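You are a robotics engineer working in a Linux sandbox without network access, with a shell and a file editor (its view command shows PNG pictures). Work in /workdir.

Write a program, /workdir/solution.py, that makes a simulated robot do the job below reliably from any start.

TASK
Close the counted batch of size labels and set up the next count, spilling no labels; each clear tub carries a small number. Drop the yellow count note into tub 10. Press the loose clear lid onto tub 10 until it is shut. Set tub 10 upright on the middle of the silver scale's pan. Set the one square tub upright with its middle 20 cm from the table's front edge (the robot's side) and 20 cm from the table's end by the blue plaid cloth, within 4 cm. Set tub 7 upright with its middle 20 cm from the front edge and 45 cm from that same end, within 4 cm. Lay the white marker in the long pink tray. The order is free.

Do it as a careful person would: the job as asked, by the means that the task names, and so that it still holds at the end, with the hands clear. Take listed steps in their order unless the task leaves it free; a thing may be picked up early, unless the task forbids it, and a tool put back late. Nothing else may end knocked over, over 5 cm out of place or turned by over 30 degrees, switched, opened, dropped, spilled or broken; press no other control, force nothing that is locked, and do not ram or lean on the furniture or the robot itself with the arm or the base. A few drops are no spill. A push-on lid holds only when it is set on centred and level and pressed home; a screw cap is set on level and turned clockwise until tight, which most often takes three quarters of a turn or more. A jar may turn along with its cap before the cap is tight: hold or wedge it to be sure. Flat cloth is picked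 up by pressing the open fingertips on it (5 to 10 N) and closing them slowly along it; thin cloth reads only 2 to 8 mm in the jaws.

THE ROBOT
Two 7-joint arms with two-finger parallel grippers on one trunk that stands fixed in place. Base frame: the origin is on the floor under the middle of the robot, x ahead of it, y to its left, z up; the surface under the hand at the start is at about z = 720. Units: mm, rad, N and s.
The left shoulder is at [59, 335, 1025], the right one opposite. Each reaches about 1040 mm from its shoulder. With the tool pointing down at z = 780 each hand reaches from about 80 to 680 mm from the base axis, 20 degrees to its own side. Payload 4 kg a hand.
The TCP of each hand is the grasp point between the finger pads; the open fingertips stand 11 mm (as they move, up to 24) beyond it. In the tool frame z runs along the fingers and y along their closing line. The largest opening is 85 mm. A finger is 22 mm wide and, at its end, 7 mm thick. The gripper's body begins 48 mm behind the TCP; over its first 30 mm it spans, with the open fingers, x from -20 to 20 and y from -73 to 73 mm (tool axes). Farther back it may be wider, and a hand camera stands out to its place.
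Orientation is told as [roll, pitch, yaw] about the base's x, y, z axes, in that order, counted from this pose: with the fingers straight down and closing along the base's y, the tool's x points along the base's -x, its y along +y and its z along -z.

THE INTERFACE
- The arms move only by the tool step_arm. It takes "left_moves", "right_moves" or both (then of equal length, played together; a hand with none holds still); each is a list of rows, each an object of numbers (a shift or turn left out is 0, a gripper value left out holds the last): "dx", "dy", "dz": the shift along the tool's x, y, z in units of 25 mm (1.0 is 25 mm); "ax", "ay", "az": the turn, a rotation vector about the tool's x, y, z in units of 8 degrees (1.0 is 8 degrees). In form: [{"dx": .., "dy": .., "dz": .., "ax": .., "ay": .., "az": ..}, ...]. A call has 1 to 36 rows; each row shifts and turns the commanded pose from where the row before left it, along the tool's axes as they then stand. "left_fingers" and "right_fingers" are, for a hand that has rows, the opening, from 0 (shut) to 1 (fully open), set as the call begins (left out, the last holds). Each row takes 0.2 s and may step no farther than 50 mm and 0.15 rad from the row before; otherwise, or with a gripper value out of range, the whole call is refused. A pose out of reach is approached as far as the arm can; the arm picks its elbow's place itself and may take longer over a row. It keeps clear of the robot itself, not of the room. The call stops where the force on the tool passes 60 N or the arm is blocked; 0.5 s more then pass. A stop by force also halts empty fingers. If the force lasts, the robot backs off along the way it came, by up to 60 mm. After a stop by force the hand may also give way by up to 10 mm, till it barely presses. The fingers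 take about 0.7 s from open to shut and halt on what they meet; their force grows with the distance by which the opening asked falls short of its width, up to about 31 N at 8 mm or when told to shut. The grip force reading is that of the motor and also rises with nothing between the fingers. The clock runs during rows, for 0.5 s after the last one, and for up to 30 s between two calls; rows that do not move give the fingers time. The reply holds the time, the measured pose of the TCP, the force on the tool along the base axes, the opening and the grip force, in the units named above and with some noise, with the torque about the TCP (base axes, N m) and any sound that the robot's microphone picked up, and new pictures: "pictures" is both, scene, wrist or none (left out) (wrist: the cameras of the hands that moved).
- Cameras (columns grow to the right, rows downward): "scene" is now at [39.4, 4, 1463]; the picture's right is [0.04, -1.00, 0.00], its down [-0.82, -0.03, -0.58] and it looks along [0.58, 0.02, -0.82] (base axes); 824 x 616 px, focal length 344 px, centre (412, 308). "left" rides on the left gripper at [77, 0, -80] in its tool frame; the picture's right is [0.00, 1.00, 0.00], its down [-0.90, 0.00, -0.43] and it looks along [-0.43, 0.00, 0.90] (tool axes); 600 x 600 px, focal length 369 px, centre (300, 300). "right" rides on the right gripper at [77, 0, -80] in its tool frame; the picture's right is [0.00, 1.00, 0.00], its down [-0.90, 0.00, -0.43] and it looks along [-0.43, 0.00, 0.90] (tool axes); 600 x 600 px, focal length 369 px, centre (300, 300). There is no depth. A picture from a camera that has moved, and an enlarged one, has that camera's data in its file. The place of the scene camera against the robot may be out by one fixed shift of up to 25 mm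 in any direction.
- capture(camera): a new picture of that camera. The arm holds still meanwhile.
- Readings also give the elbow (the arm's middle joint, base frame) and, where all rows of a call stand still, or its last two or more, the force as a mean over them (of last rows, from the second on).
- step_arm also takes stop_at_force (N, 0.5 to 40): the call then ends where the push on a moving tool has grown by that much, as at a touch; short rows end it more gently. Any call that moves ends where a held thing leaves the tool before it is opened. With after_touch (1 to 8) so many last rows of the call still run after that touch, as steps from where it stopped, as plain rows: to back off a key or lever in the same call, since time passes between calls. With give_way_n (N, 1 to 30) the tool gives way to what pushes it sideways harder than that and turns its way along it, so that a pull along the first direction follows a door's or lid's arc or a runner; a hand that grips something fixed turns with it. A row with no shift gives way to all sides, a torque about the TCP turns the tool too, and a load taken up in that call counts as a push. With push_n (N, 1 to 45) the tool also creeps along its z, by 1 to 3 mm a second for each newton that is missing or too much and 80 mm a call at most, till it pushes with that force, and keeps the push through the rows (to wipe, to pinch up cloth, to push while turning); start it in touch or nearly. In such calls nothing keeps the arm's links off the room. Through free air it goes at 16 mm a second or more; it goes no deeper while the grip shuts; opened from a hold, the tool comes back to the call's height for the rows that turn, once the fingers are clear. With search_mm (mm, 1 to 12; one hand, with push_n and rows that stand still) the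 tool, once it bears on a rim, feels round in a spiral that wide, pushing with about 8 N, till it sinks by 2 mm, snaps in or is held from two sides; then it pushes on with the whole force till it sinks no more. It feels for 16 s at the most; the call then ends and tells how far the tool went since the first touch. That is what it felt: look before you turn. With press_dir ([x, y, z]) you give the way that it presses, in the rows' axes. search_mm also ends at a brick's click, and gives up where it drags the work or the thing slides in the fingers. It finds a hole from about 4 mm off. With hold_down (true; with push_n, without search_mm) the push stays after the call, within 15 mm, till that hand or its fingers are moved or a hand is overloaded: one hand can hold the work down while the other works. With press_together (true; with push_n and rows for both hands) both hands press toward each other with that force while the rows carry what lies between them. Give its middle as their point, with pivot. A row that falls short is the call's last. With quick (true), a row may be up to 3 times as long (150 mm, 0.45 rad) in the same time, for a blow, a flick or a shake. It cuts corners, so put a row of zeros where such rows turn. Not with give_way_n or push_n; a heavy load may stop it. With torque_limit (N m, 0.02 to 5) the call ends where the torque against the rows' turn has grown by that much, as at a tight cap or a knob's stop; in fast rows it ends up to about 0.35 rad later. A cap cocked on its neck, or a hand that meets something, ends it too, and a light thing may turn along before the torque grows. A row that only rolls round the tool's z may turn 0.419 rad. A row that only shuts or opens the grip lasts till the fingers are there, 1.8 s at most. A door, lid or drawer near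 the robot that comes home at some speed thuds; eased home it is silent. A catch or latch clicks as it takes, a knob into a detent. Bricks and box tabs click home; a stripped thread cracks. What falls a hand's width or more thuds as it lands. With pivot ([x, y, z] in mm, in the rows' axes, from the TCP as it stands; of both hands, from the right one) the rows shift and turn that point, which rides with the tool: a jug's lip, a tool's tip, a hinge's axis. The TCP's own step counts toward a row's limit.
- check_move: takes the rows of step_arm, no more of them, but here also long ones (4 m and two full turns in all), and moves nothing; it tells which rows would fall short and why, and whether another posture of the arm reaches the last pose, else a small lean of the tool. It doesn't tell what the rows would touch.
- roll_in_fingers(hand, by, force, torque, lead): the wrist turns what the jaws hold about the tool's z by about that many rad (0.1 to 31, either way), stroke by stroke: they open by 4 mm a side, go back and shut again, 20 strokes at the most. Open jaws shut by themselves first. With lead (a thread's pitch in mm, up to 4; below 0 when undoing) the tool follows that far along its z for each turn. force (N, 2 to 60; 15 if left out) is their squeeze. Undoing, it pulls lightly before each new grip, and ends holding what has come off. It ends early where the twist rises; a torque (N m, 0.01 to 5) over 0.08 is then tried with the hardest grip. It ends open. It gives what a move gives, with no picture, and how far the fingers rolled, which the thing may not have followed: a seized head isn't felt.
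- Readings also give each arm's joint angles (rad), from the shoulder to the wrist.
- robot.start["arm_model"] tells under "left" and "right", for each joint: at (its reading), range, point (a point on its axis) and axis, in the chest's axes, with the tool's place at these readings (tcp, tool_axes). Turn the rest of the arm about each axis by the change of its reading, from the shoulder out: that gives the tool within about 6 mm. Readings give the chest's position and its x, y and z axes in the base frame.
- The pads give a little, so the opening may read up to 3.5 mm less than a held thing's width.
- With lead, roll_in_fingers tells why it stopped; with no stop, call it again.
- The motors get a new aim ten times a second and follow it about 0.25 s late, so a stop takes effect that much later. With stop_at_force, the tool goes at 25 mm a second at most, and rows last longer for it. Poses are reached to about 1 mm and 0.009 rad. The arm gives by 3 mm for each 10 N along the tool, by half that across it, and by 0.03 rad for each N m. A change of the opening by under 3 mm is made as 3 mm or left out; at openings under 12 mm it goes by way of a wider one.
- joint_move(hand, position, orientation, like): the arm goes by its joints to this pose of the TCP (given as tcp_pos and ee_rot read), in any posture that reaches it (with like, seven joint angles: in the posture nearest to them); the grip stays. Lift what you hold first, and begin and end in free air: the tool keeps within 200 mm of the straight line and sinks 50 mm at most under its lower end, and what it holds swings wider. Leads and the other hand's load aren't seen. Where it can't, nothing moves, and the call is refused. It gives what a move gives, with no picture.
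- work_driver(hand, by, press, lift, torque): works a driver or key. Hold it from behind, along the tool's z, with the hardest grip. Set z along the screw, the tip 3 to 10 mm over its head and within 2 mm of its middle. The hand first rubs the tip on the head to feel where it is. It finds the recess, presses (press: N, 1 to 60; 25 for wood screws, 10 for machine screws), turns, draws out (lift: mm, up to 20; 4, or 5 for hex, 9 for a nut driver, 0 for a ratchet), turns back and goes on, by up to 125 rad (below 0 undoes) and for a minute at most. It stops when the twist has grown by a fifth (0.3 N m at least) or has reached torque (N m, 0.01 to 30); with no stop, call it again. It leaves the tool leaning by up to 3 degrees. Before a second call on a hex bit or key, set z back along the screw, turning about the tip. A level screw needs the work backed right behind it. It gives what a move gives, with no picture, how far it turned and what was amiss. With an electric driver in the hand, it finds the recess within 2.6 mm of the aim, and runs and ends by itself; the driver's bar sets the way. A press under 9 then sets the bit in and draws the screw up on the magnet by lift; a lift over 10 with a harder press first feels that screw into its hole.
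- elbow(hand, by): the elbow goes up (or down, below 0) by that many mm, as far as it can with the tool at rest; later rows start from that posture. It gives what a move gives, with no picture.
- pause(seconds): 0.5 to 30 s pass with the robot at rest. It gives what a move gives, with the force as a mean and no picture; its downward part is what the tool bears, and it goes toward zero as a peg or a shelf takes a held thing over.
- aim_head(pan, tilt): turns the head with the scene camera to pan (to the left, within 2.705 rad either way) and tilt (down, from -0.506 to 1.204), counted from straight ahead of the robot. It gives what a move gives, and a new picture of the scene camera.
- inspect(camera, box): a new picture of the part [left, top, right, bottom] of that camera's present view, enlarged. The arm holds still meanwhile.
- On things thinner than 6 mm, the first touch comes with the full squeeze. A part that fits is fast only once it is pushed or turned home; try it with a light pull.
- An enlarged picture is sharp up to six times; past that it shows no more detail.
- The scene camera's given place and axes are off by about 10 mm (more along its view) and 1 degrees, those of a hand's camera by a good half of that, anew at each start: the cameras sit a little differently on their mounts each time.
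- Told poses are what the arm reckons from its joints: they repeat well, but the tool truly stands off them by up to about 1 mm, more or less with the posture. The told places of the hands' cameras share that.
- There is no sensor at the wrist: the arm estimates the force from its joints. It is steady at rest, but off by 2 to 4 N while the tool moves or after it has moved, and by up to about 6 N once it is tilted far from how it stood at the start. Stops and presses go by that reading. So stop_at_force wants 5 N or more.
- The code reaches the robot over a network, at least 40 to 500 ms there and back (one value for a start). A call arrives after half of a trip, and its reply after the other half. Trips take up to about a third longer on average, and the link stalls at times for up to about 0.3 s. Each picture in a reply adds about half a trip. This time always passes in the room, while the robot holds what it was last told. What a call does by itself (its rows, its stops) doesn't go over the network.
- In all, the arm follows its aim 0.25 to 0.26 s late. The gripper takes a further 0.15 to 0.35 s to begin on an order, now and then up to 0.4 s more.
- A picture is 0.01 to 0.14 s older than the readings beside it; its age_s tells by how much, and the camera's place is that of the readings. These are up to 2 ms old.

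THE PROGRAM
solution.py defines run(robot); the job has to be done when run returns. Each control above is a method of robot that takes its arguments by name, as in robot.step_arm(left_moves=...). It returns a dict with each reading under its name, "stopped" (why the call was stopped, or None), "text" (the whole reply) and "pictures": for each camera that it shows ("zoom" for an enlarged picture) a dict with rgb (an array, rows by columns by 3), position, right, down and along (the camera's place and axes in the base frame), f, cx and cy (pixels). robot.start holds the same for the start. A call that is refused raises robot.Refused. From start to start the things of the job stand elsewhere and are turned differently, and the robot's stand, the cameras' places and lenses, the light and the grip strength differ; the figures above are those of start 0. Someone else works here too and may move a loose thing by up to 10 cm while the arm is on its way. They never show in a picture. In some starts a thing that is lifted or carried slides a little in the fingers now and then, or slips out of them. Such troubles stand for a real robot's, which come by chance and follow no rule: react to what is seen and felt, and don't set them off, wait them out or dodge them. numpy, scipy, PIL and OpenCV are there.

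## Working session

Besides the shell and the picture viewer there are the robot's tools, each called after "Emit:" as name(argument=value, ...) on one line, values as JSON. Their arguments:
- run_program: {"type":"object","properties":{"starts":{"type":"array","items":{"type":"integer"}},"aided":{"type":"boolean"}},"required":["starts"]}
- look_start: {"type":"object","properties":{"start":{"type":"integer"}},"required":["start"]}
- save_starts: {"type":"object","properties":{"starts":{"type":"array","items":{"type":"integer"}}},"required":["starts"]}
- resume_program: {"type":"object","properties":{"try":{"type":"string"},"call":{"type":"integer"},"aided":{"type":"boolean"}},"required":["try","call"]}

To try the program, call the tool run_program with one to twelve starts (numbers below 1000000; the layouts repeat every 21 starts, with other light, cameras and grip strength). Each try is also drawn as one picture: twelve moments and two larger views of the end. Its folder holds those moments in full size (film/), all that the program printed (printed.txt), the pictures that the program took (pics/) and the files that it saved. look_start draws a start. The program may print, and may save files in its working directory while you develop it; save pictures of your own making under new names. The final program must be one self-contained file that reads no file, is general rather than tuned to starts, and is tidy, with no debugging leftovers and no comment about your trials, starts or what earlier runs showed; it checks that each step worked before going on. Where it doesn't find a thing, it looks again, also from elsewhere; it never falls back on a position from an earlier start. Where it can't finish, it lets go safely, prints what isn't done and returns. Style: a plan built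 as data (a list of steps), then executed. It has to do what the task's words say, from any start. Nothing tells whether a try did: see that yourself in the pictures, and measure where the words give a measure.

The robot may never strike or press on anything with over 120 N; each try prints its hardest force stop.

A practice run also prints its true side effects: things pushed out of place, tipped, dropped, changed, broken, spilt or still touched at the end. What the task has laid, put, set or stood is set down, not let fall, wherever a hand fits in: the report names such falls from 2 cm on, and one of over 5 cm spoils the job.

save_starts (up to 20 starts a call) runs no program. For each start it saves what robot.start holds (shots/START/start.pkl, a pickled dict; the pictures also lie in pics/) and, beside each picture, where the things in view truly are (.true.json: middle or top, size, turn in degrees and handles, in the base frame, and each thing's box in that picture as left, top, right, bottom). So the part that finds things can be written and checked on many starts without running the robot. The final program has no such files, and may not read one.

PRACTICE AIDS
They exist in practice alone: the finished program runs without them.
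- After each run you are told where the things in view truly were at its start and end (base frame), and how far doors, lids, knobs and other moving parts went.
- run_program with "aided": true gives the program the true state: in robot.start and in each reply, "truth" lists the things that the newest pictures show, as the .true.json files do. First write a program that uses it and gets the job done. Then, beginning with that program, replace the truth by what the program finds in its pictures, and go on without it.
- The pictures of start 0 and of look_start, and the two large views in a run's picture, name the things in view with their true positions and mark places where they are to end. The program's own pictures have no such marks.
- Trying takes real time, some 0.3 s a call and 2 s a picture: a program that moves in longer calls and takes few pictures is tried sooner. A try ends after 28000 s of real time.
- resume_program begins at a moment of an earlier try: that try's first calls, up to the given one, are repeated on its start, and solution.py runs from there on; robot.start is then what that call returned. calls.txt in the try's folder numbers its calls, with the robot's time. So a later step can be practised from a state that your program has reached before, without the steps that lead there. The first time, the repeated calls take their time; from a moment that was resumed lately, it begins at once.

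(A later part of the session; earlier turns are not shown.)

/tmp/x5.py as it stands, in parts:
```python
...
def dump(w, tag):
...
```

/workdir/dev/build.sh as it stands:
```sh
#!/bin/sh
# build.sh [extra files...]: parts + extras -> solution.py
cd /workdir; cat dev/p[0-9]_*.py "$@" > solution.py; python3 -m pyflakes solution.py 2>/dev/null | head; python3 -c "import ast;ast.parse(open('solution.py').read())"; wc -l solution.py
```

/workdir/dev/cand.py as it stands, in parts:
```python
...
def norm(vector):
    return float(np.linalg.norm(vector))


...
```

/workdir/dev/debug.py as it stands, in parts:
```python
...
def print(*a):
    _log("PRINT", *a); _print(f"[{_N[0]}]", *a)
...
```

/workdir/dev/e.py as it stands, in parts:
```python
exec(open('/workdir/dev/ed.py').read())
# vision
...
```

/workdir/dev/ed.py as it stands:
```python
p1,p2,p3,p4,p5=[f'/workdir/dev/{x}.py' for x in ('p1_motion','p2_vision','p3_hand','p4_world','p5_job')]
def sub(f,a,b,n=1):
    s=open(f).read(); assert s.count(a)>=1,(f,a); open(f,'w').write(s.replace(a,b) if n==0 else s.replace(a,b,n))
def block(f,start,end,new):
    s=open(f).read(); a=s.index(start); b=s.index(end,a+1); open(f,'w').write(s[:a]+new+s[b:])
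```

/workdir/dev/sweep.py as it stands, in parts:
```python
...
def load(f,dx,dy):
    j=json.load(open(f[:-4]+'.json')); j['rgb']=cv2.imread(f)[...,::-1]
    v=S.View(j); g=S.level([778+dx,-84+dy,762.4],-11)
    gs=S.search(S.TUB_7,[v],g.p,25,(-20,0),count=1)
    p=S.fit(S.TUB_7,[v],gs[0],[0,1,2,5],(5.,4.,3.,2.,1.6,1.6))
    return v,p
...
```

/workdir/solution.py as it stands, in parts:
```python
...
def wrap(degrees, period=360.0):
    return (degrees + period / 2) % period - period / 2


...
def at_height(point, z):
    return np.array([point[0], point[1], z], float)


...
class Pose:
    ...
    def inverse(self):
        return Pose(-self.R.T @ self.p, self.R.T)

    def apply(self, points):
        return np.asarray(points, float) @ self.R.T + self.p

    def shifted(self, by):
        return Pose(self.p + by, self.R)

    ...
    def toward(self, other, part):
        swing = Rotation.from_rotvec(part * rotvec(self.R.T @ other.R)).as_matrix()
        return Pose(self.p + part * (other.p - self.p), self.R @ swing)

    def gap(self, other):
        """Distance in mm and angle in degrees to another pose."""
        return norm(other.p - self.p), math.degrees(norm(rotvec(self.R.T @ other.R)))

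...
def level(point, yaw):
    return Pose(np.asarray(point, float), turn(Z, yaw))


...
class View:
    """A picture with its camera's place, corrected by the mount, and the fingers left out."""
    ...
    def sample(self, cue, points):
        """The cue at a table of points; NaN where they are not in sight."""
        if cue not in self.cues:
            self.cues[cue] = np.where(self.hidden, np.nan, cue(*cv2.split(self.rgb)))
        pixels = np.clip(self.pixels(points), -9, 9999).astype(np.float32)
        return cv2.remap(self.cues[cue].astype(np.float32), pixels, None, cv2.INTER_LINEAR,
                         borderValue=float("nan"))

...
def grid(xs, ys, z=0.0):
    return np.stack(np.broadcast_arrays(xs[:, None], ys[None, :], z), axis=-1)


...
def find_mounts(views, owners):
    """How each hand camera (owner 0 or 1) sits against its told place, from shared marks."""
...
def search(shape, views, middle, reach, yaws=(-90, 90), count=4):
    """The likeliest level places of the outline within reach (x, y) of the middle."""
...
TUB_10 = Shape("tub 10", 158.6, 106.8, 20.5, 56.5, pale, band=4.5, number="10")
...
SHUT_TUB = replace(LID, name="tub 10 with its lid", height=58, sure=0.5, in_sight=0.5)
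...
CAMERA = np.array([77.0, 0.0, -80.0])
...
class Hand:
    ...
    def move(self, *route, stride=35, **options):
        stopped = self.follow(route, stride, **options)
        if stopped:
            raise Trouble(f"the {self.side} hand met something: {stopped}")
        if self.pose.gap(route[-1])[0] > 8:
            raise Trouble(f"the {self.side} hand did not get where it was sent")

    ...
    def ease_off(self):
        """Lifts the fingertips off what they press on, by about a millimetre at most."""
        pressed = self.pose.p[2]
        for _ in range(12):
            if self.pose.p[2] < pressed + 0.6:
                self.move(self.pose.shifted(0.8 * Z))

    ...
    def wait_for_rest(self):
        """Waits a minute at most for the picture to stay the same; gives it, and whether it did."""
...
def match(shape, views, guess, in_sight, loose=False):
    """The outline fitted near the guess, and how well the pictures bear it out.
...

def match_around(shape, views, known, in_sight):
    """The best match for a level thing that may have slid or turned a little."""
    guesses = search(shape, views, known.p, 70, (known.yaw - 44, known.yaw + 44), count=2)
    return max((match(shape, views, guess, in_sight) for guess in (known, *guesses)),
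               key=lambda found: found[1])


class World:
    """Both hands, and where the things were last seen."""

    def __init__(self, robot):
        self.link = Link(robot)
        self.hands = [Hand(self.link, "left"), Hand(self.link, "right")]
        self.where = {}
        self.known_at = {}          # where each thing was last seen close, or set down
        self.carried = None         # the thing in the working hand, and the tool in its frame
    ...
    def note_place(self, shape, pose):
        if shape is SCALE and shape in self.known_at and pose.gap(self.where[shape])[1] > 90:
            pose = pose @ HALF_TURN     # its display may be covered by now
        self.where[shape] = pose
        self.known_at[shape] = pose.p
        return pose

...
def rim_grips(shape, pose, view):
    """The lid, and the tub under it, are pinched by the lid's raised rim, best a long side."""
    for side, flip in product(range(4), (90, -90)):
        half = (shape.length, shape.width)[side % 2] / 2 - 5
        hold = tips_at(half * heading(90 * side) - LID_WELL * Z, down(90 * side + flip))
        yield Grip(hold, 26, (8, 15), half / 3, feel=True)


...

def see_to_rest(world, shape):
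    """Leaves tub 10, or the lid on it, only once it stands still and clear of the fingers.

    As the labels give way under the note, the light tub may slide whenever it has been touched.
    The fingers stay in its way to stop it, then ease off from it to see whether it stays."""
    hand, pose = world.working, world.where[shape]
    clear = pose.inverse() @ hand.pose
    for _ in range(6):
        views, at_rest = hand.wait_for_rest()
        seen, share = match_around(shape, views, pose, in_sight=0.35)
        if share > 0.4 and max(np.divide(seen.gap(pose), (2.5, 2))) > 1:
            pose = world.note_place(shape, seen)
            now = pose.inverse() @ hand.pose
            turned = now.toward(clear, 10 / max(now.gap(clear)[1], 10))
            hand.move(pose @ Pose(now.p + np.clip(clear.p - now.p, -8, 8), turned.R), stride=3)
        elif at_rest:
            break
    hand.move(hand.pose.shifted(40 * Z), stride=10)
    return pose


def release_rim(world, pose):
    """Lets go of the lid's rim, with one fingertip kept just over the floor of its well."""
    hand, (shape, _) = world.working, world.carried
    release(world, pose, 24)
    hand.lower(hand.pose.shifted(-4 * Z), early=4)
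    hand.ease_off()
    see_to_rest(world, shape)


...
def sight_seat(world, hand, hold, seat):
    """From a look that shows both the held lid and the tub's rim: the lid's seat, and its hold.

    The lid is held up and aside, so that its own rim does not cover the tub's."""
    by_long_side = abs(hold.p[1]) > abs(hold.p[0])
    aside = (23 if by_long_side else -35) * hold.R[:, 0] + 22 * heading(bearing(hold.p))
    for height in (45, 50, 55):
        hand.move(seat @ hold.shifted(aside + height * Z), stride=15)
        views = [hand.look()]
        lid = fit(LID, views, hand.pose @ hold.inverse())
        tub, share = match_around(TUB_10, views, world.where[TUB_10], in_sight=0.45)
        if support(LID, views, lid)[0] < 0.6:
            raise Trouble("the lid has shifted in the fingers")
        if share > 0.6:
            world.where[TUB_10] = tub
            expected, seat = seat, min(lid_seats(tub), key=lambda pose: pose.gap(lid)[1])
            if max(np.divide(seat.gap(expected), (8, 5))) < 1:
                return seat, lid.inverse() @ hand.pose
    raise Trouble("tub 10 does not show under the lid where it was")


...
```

View /workdir/my/a.png

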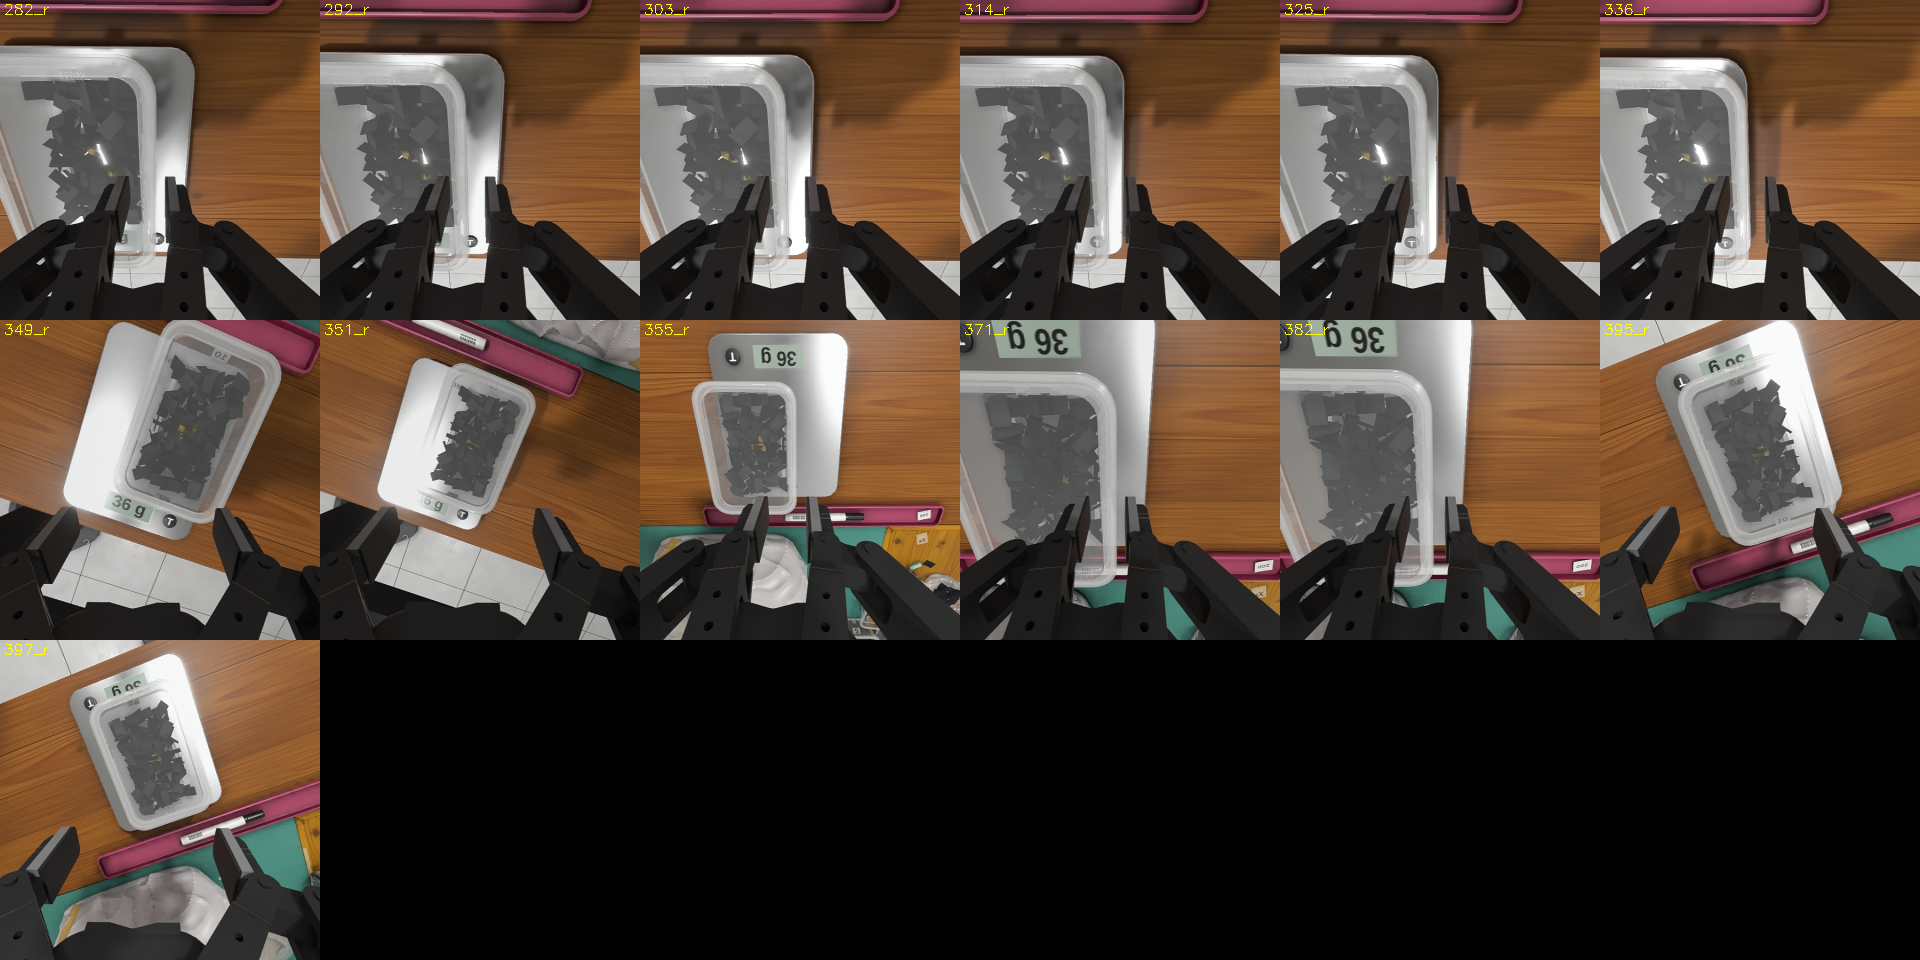

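```bash
cd /workdir && sed -n 1,72p dev/p2_vision.py | grep -n "class View" -A32 | head -50; cat runs/117_start147013/pics/282_right.json | head -c 600; echo; cat > /tmp/rounds.py <<'EOF'
import glob,json,numpy as np
for run in sorted(r for p in ('106','107','114','115','117') for r in glob.glob(f'/workdir/runs/{p}_*')):
    fs=[f for f in sorted(glob.glob(run+'/pics/*.png')) if 'zoom' not in f and 'scene' not in f]; J=[json.load(open(f[:-4]+'.json')) for f in fs]
    P=[np.array(j['position'])+104*np.array([0,0,-1.])+77*np.cross(j['right'],[0,0,1.]) for j in J]
    G=[];i=0
    while i<len(fs):
        j=i
        while j+1<len(fs) and np.linalg.norm(P[j+1]-P[i])<1.5: j+=1
        if j-i>=3: G.append((i,j))
        i=j+1
    o=[]
    for (a,b),(c,d) in zip(G,G[1:]):
        if c==b+1:
            r=np.array(J[b]['right']); m=P[c]-P[b]
            o.append(f"{'S' if P[b][2]>788 and P[b][1]<-150 else 'T'}{fs[b].split('/')[-1][:3]}:{m@r:.0f}/{m@np.cross([0,0,1],r):.0f}")
    print(run[-6:],' '.join(o))
EOF
python3 /tmp/rounds.py
```

```text
47:class View:
48-    """A picture with its camera's place, corrected by the mount, and the fingers left out."""
49-
50-    def __init__(self, picture, mount=None, tool=None, opening=OPEN):
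51-        self.rgb = picture["rgb"].astype(np.float32)
52-        self.focal = picture["f"]
53-        self.centre = np.array([picture["cx"], picture["cy"]]) - 0.5
54-        axes = np.array([picture["right"], picture["down"], picture["along"]], float).T
55-        self.camera = Pose(np.array(picture["position"], float), axes)
56-        if mount is not None:
57-            self.camera = self.camera @ mount
58-        self.hidden = np.zeros(self.rgb.shape[:2], np.uint8)
59-        for part in gripper_parts(opening) if tool is not None else ():
60-            hull = cv2.convexHull(self.pixels(tool.apply(part)).astype(np.int32))
61-            cv2.fillConvexPoly(self.hidden, hull, 1)
62-        self.hidden = cv2.dilate(self.hidden, np.ones((9, 9), np.uint8))
63-        self.cues = {}
64-
65-    def pixels(self, points):
66-        local = self.camera.inverse().apply(points)
67-        return self.centre + self.focal * local[..., :2] / np.maximum(local[..., 2:], 1.0)
68-
69-    def rays(self, pixels):
70-        """Unit directions in the camera's frame."""
71-        rays = np.c_[(pixels - self.centre) / self.focal, np.ones(len(pixels))]
72-        return rays / np.linalg.norm(rays, axis=1, keepdims=True)
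{"position": [568.0, -400.1, 897.9], "right": [-0.0001, -1.0, -0.0099], "down": [-0.9026, -0.0042, 0.4306], "along": [-0.4306, 0.0089, -0.9026], "f": 368.7, "cx": 300.0, "cy": 300.0, "age_s": 0.032}
126004 T227:-2/-2
126005 T144:-7/-8 S298:8/6 S333:8/2 S367:9/1 S401:5/6 S529:-8/-0 S562:-8/0 S581:-5/1
126008 T143:-4/-6 S272:8/3 S283:9/1 S293:7/1 S341:-3/3
126010 S312:2/-1 S346:8/5 S380:9/3 S494:1/7
126014 T149:2/-10 T160:2/-10 T223:5/2 T267:8/-7 S319:1/4
126018 T148:-8/7 T161:-5/7 S290:8/5 S301:8/2 S312:8/1 S322:5/-0 S368:-3/4 S378:1/8 S389:1/-4 S400:-2/8 S410:1/-8
126000 T144:-6/-3 S274:2/4
126001 S271:-1/5
126003 S278:-1/3
126007 S274:7/7 S285:-1/3 S296:1/-8 S307:0/5
126011 S267:-2/1
126019 T145:-4/1
147000 
147001 S345:-3/-0
147003 S272:-2/2
147007 S276:-1/2
147011 
147019 
147002 T145:5/0
147005 S291:-0/8 S302:0/-8
147006 S291:2/6
147009 S270:2/2
147012 S266:-0/3
147018 S281:8/4 S291:8/1 S302:5/1
147004 S264:-0/8 S275:-0/2
147008 S262:0/5
147010 S269:-1/6
147013 S290:8/4 S301:8/1 S312:8/1 S323:6/0 S333:9/1 S380:2/-1
147014 
200001 T206:-5/8 S289:-4/5
```

```bash
cd /workdir && cat > dev/rim.py <<'EOF'
# rim.py: replays see_to_rest's match on the first pictures at the scale
import sys,glob,json,re,pickle,os; sys.path.insert(0,'/workdir')
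from solution import *
from multiprocessing import Pool
def pic(f):
    j=json.load(open(f[:-4]+'.json')); j['rgb']=cv2.imread(f)[...,::-1].copy(); return j
CAM=Pose(CAMERA,np.array([[0,1,0],[-.9026,0,-.4305],[-.4305,0,.9026]]).T)
def tool(j): return Pose(np.array(j['position']),np.array([j['right'],j['down'],j['along']]).T)@CAM.inverse()
def one(run):
    fs=[f for f in sorted(glob.glob(run+'/pics/*.png')) if 'zoom' not in f and 'scene' not in f and '/000_' not in f]
    c=f'/tmp/mount_{run[-6:]}.pkl'
    if not os.path.exists(c):
        m=find_mounts([View(pic(f)) for f in fs[:12]],[int('right' in f[-12:]) for f in fs[:12]]); pickle.dump([(a.p,a.R) for a in m],open(c,'wb'))
    M=[Pose(*a) for a in pickle.load(open(c,'rb'))]
    T=[tool(json.load(open(f[:-4]+'.json'))) for f in fs]
    k=next(i for i in range(len(fs)-3) if T[i].gap(T[i+3])[0]<1.5 and 810<T[i].p[2]<822 and T[i].p[1]<-150)
    while T[k+1].gap(T[k])[0]<1.5: k+=1
    v=View(pic(fs[k]),M['right' in fs[k][-12:]],T[k],24)
    pans=[np.array([x,y,795.5]) for x in (438,488,538) for y in (-250,-300,-350)]
    ps=[T[k]@g.hold.inverse() for g in rim_grips(SHUT_TUB,None,None)]
    ps=[p for p in ps if abs((p.inverse()@T[k]).p[1])>20]
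    # the side on which the labels show
    known=min(ps,key=lambda p:np.nanmean(v.sample(bright,p.apply(grid(np.linspace(-30,30,9),np.linspace(-15,15,7),-35)))) if min(norm((p.p-q)[:2]) for q in pans)<15 else 99)
    known=level(at_height(known.p,795.5),known.yaw)
    guesses=search(SHUT_TUB,[v],known.p,70,(known.yaw-44,known.yaw+44),count=2)
    o=[]
    for g in (known,*guesses):
        p,s=match(SHUT_TUB,[v],g,0.35)
        if p is None: o.append('None'); continue
        d=(known.inverse()@T[k]).p-(p.inverse()@T[k]).p; R=(known.inverse()@T[k]).R
        o.append(f'across {d@R[:,1]:5.1f} along {d@R[:,0]:5.1f} yaw {wrap(p.yaw-known.yaw):5.1f} s {s:.2f}')
    return run[-6:]+' '+fs[k].split('/')[-1][:5]+' '+' | '.join(o)
if __name__=='__main__':
    for l in Pool(4).map(one,sorted(r for p in sys.argv[1:] for r in glob.glob(f'/workdir/runs/{p}_*'))): print(l)
EOF
OMP_NUM_THREADS=1 timeout 550 python3 dev/rim.py 106 107 114 115 117
```

```text
126004 278_r across   0.6 along  -0.6 yaw   0.1 s 0.62 | across  16.3 along   6.6 yaw  -0.3 s 0.85 | across  27.3 along  48.7 yaw  26.4 s 0.29
126005 298_r across  -1.6 along   3.0 yaw  -2.4 s 0.55 | across   0.7 along   4.6 yaw   0.1 s 0.55 | across  18.8 along   5.1 yaw   0.9 s 0.85
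126008 272_r across  -0.2 along  -0.5 yaw  -0.0 s 0.53 | across -77.5 along -30.0 yaw  23.1 s 0.15 | across   8.8 along   2.5 yaw   9.6 s 0.22
126010 312_r across   1.8 along  -0.9 yaw   0.5 s 0.83 | across   1.7 along   6.4 yaw   0.5 s 0.88 | across   1.8 along  30.0 yaw   0.7 s 0.55
126014 319_r across   0.7 along   4.6 yaw   0.1 s 0.73 | across   0.7 along   4.7 yaw   0.1 s 0.73 | across  17.8 along   4.4 yaw  -0.4 s 0.77
126018 290_r across  -0.8 along  -2.1 yaw  -0.0 s 0.32 | across  11.3 along   7.2 yaw  12.5 s 0.22 | across  10.6 along  40.6 yaw  12.4 s 0.18
126000 274_r across   1.8 along   4.5 yaw   0.2 s 0.82 | across   1.8 along   4.5 yaw   0.1 s 0.82 | across   1.7 along  24.3 yaw   0.0 s 0.44
126001 271_r across  -1.3 along   3.1 yaw  -0.2 s 0.95 | across  -1.3 along   3.1 yaw  -0.2 s 0.93 | across  -1.3 along  23.2 yaw  -0.3 s 0.53
126003 278_r across  -0.8 along  -0.9 yaw   0.1 s 0.72 | across  -0.8 along  -0.9 yaw   0.1 s 0.72 | across  -0.7 along  37.5 yaw   0.1 s 0.48
126007 274_r across   2.5 along   4.5 yaw   0.7 s 0.37 | across   6.1 along  65.7 yaw  -1.1 s 0.44 | across   6.4 along   6.9 yaw  -0.5 s 0.44
126011 267_r across  -2.3 along   1.4 yaw  -0.3 s 0.70 | across  -2.3 along   1.4 yaw  -0.3 s 0.70 | across -47.1 along   1.2 yaw  -0.1 s 0.54
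126019 280_r across  -0.4 along  -1.3 yaw  -1.2 s 0.58 | across  -0.4 along   6.0 yaw  -0.9 s 0.62 | across   0.0 along  38.1 yaw  -0.4 s 0.50
147000 269_r across   1.4 along  -0.8 yaw   0.1 s 0.97 | across   1.5 along   7.7 yaw   0.2 s 0.88 | across   1.4 along  33.4 yaw   0.2 s 0.51
147001 345_r across  -2.3 along   0.8 yaw   0.1 s 0.80 | across  -2.3 along   0.8 yaw   0.1 s 0.80 | across  -2.3 along  10.0 yaw   0.0 s 0.42
147003 272_r across  -0.6 along  -1.0 yaw  -0.5 s 0.79 | across  -0.6 along   4.4 yaw  -0.5 s 0.74 | across  -0.4 along  19.3 yaw  -0.1 s 0.62
147007 276_r across   0.5 along  -1.2 yaw  -0.5 s 0.80 | across   0.6 along   8.3 yaw  -0.4 s 0.74 | across   0.8 along  39.2 yaw  -0.1 s 0.51
147011 268_r across  -1.6 along   1.2 yaw  -0.1 s 0.90 | across  -1.6 along   1.2 yaw  -0.1 s 0.90 | across  -1.6 along -26.1 yaw  -0.1 s 0.37
147019 272_r across   4.0 along   0.4 yaw   2.1 s 0.55 | across   2.6 along   8.9 yaw   0.0 s 0.33 | across   3.4 along  42.6 yaw   1.3 s 0.37
147002 285_r across  -0.8 along   1.9 yaw   0.0 s 0.97 | across  -0.8 along   1.9 yaw   0.0 s 0.97 | across  -0.8 along  22.9 yaw   0.0 s 0.54
147005 291_r across  -1.0 along   0.5 yaw   0.1 s 0.70 | across  -1.0 along   8.9 yaw   0.0 s 0.69 | across  -1.0 along -19.5 yaw   0.1 s 0.56
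147006 291_r across   2.0 along  -0.3 yaw   0.2 s 0.66 | across   2.0 along   5.9 yaw   0.2 s 0.79 | across   2.0 along  26.3 yaw   0.4 s 0.51
147009 270_r across   3.7 along   2.6 yaw   0.0 s 0.87 | across   3.7 along   2.6 yaw   0.0 s 0.87 | across   3.7 along  20.0 yaw  -0.0 s 0.61
147012 266_r across  -0.5 along   4.2 yaw   0.1 s 0.83 | across  -0.5 along   4.2 yaw   0.1 s 0.79 | across  -0.5 along  24.2 yaw   0.0 s 0.66
147018 281_r across  -3.0 along   0.1 yaw  -1.0 s 0.18 | across  -2.7 along  19.4 yaw  -0.8 s 0.29 | across  -3.1 along  60.2 yaw  -1.1 s 0.26
147004 264_r across  -0.5 along  -0.3 yaw  -0.2 s 0.49 | across  -0.5 along   7.6 yaw  -0.1 s 0.62 | across  -0.6 along -20.4 yaw   0.2 s 0.41
147008 262_r across  -1.2 along   1.9 yaw   0.2 s 0.61 | across   9.4 along  17.3 yaw  12.3 s 0.18 | across -81.0 along   6.6 yaw   0.8 s 0.86
147010 269_r across   0.2 along   4.9 yaw  -0.1 s 0.70 | across   0.3 along   4.9 yaw  -0.1 s 0.70 | across   0.2 along  19.8 yaw  -0.0 s 0.51
147013 290_r across   1.4 along   3.1 yaw   0.2 s 0.59 | across  21.1 along   2.9 yaw  -0.1 s 0.91 | across   1.1 along   2.9 yaw   0.0 s 0.59
147014 272_r across  -0.7 along   0.5 yaw  -0.0 s 0.84 | across  -0.6 along   5.6 yaw  -0.0 s 0.76 | across  -0.6 along -20.4 yaw  -0.1 s 0.55
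200001 289_r across  -1.2 along   0.1 yaw   4.8 s 0.26 | across   4.8 along  50.9 yaw  10.3 s 0.22 | across   5.2 along  13.2 yaw  10.7 s 0.29
```

```bash
cd /workdir && cat > /tmp/e4.py <<'EOF'
exec(open('/workdir/dev/ed.py').read())
block(p4,'def match_around(','class World','''def matches_around(shape, views, known, in_sight):
    """Matches for a level thing that may have slid or turned a little, the best one first."""
    guesses = search(shape, views, known.p, 70, (known.yaw - 44, known.yaw + 44), count=2)
    return sorted((match(shape, views, guess, in_sight) for guess in (known, *guesses)),
                  key=lambda found: -found[1])


''')
block(p5,'def see_to_rest(','def release_rim','''def see_to_rest(world, shape, play=math.inf):
    """Leaves tub 10, or the lid on it, only once it stands still and clear of the fingers.

    As the labels give way under the note, the light tub may slide whenever it has been touched.
    The fingers stay in its way to stop it, then ease off from it to see whether it stays. They
    leave it play mm along their closing line: an outline farther off is some other thing's."""
    hand, pose = world.working, world.where[shape]
    clear = pose.inverse() @ hand.pose
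    for _ in range(6):
        views, at_rest = hand.wait_for_rest()
        seen = [place for place, share in matches_around(shape, views, pose, in_sight=0.35)
                if share > 0.4 and abs((hand.pose.inverse() @ place @ clear).p[1]) < play]
        if seen and max(np.divide(seen[0].gap(pose), (2.5, 2))) > 1:
            pose = world.note_place(shape, seen[0])
            now = pose.inverse() @ hand.pose
            turned = now.toward(clear, 10 / max(now.gap(clear)[1], 10))
            hand.move(pose @ Pose(now.p + np.clip(clear.p - now.p, -8, 8), turned.R), stride=3)
        elif at_rest:
            break
    hand.move(hand.pose.shifted(40 * Z), stride=10)
    return pose


''')
sub(p5,'''    hand.ease_off()
    see_to_rest(world, shape)
''','''    hand.ease_off()
    see_to_rest(world, shape, play=10)
''')
sub(p5,'match_around(TUB_10, views, world.where[TUB_10], in_sight=0.45)','matches_around(TUB_10, views, world.where[TUB_10], in_sight=0.45)[0]')
EOF
python3 /tmp/e4.py; sh dev/build.sh; cp solution.py dev/final_v7.py; diff dev/final_v6.py dev/final_v7.py; awk 'length>100' solution.py; grep -n "match_around" solution.py; python3 -c "import solution"
```

```text
1661 solution.py
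867,868c867,868
< def match_around(shape, views, known, in_sight):
<     """The best match for a level thing that may have slid or turned a little."""
---
> def matches_around(shape, views, known, in_sight):
>     """Matches for a level thing that may have slid or turned a little, the best one first."""
870,871c870,871
<     return max((match(shape, views, guess, in_sight) for guess in (known, *guesses)),
<                key=lambda found: found[1])
---
>     return sorted((match(shape, views, guess, in_sight) for guess in (known, *guesses)),
>                   key=lambda found: -found[1])
1257c1257
< def see_to_rest(world, shape):
---
> def see_to_rest(world, shape, play=math.inf):
1261c1261,1262
<     The fingers stay in its way to stop it, then ease off from it to see whether it stays."""
---
>     The fingers stay in its way to stop it, then ease off from it to see whether it stays. They
>     leave it play mm along their closing line: an outline farther off is some other thing's."""
1266,1268c1267,1270
<         seen, share = match_around(shape, views, pose, in_sight=0.35)
<         if share > 0.4 and max(np.divide(seen.gap(pose), (2.5, 2))) > 1:
<             pose = world.note_place(shape, seen)
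---
>         seen = [place for place, share in matches_around(shape, views, pose, in_sight=0.35)
>                 if share > 0.4 and abs((hand.pose.inverse() @ place @ clear).p[1]) < play]
>         if seen and max(np.divide(seen[0].gap(pose), (2.5, 2))) > 1:
>             pose = world.note_place(shape, seen[0])
1284c1286
<     see_to_rest(world, shape)
---
>     see_to_rest(world, shape, play=10)
1464c1466
<         tub, share = match_around(TUB_10, views, world.where[TUB_10], in_sight=0.45)
---
>         tub, share = matches_around(TUB_10, views, world.where[TUB_10], in_sight=0.45)[0]
```

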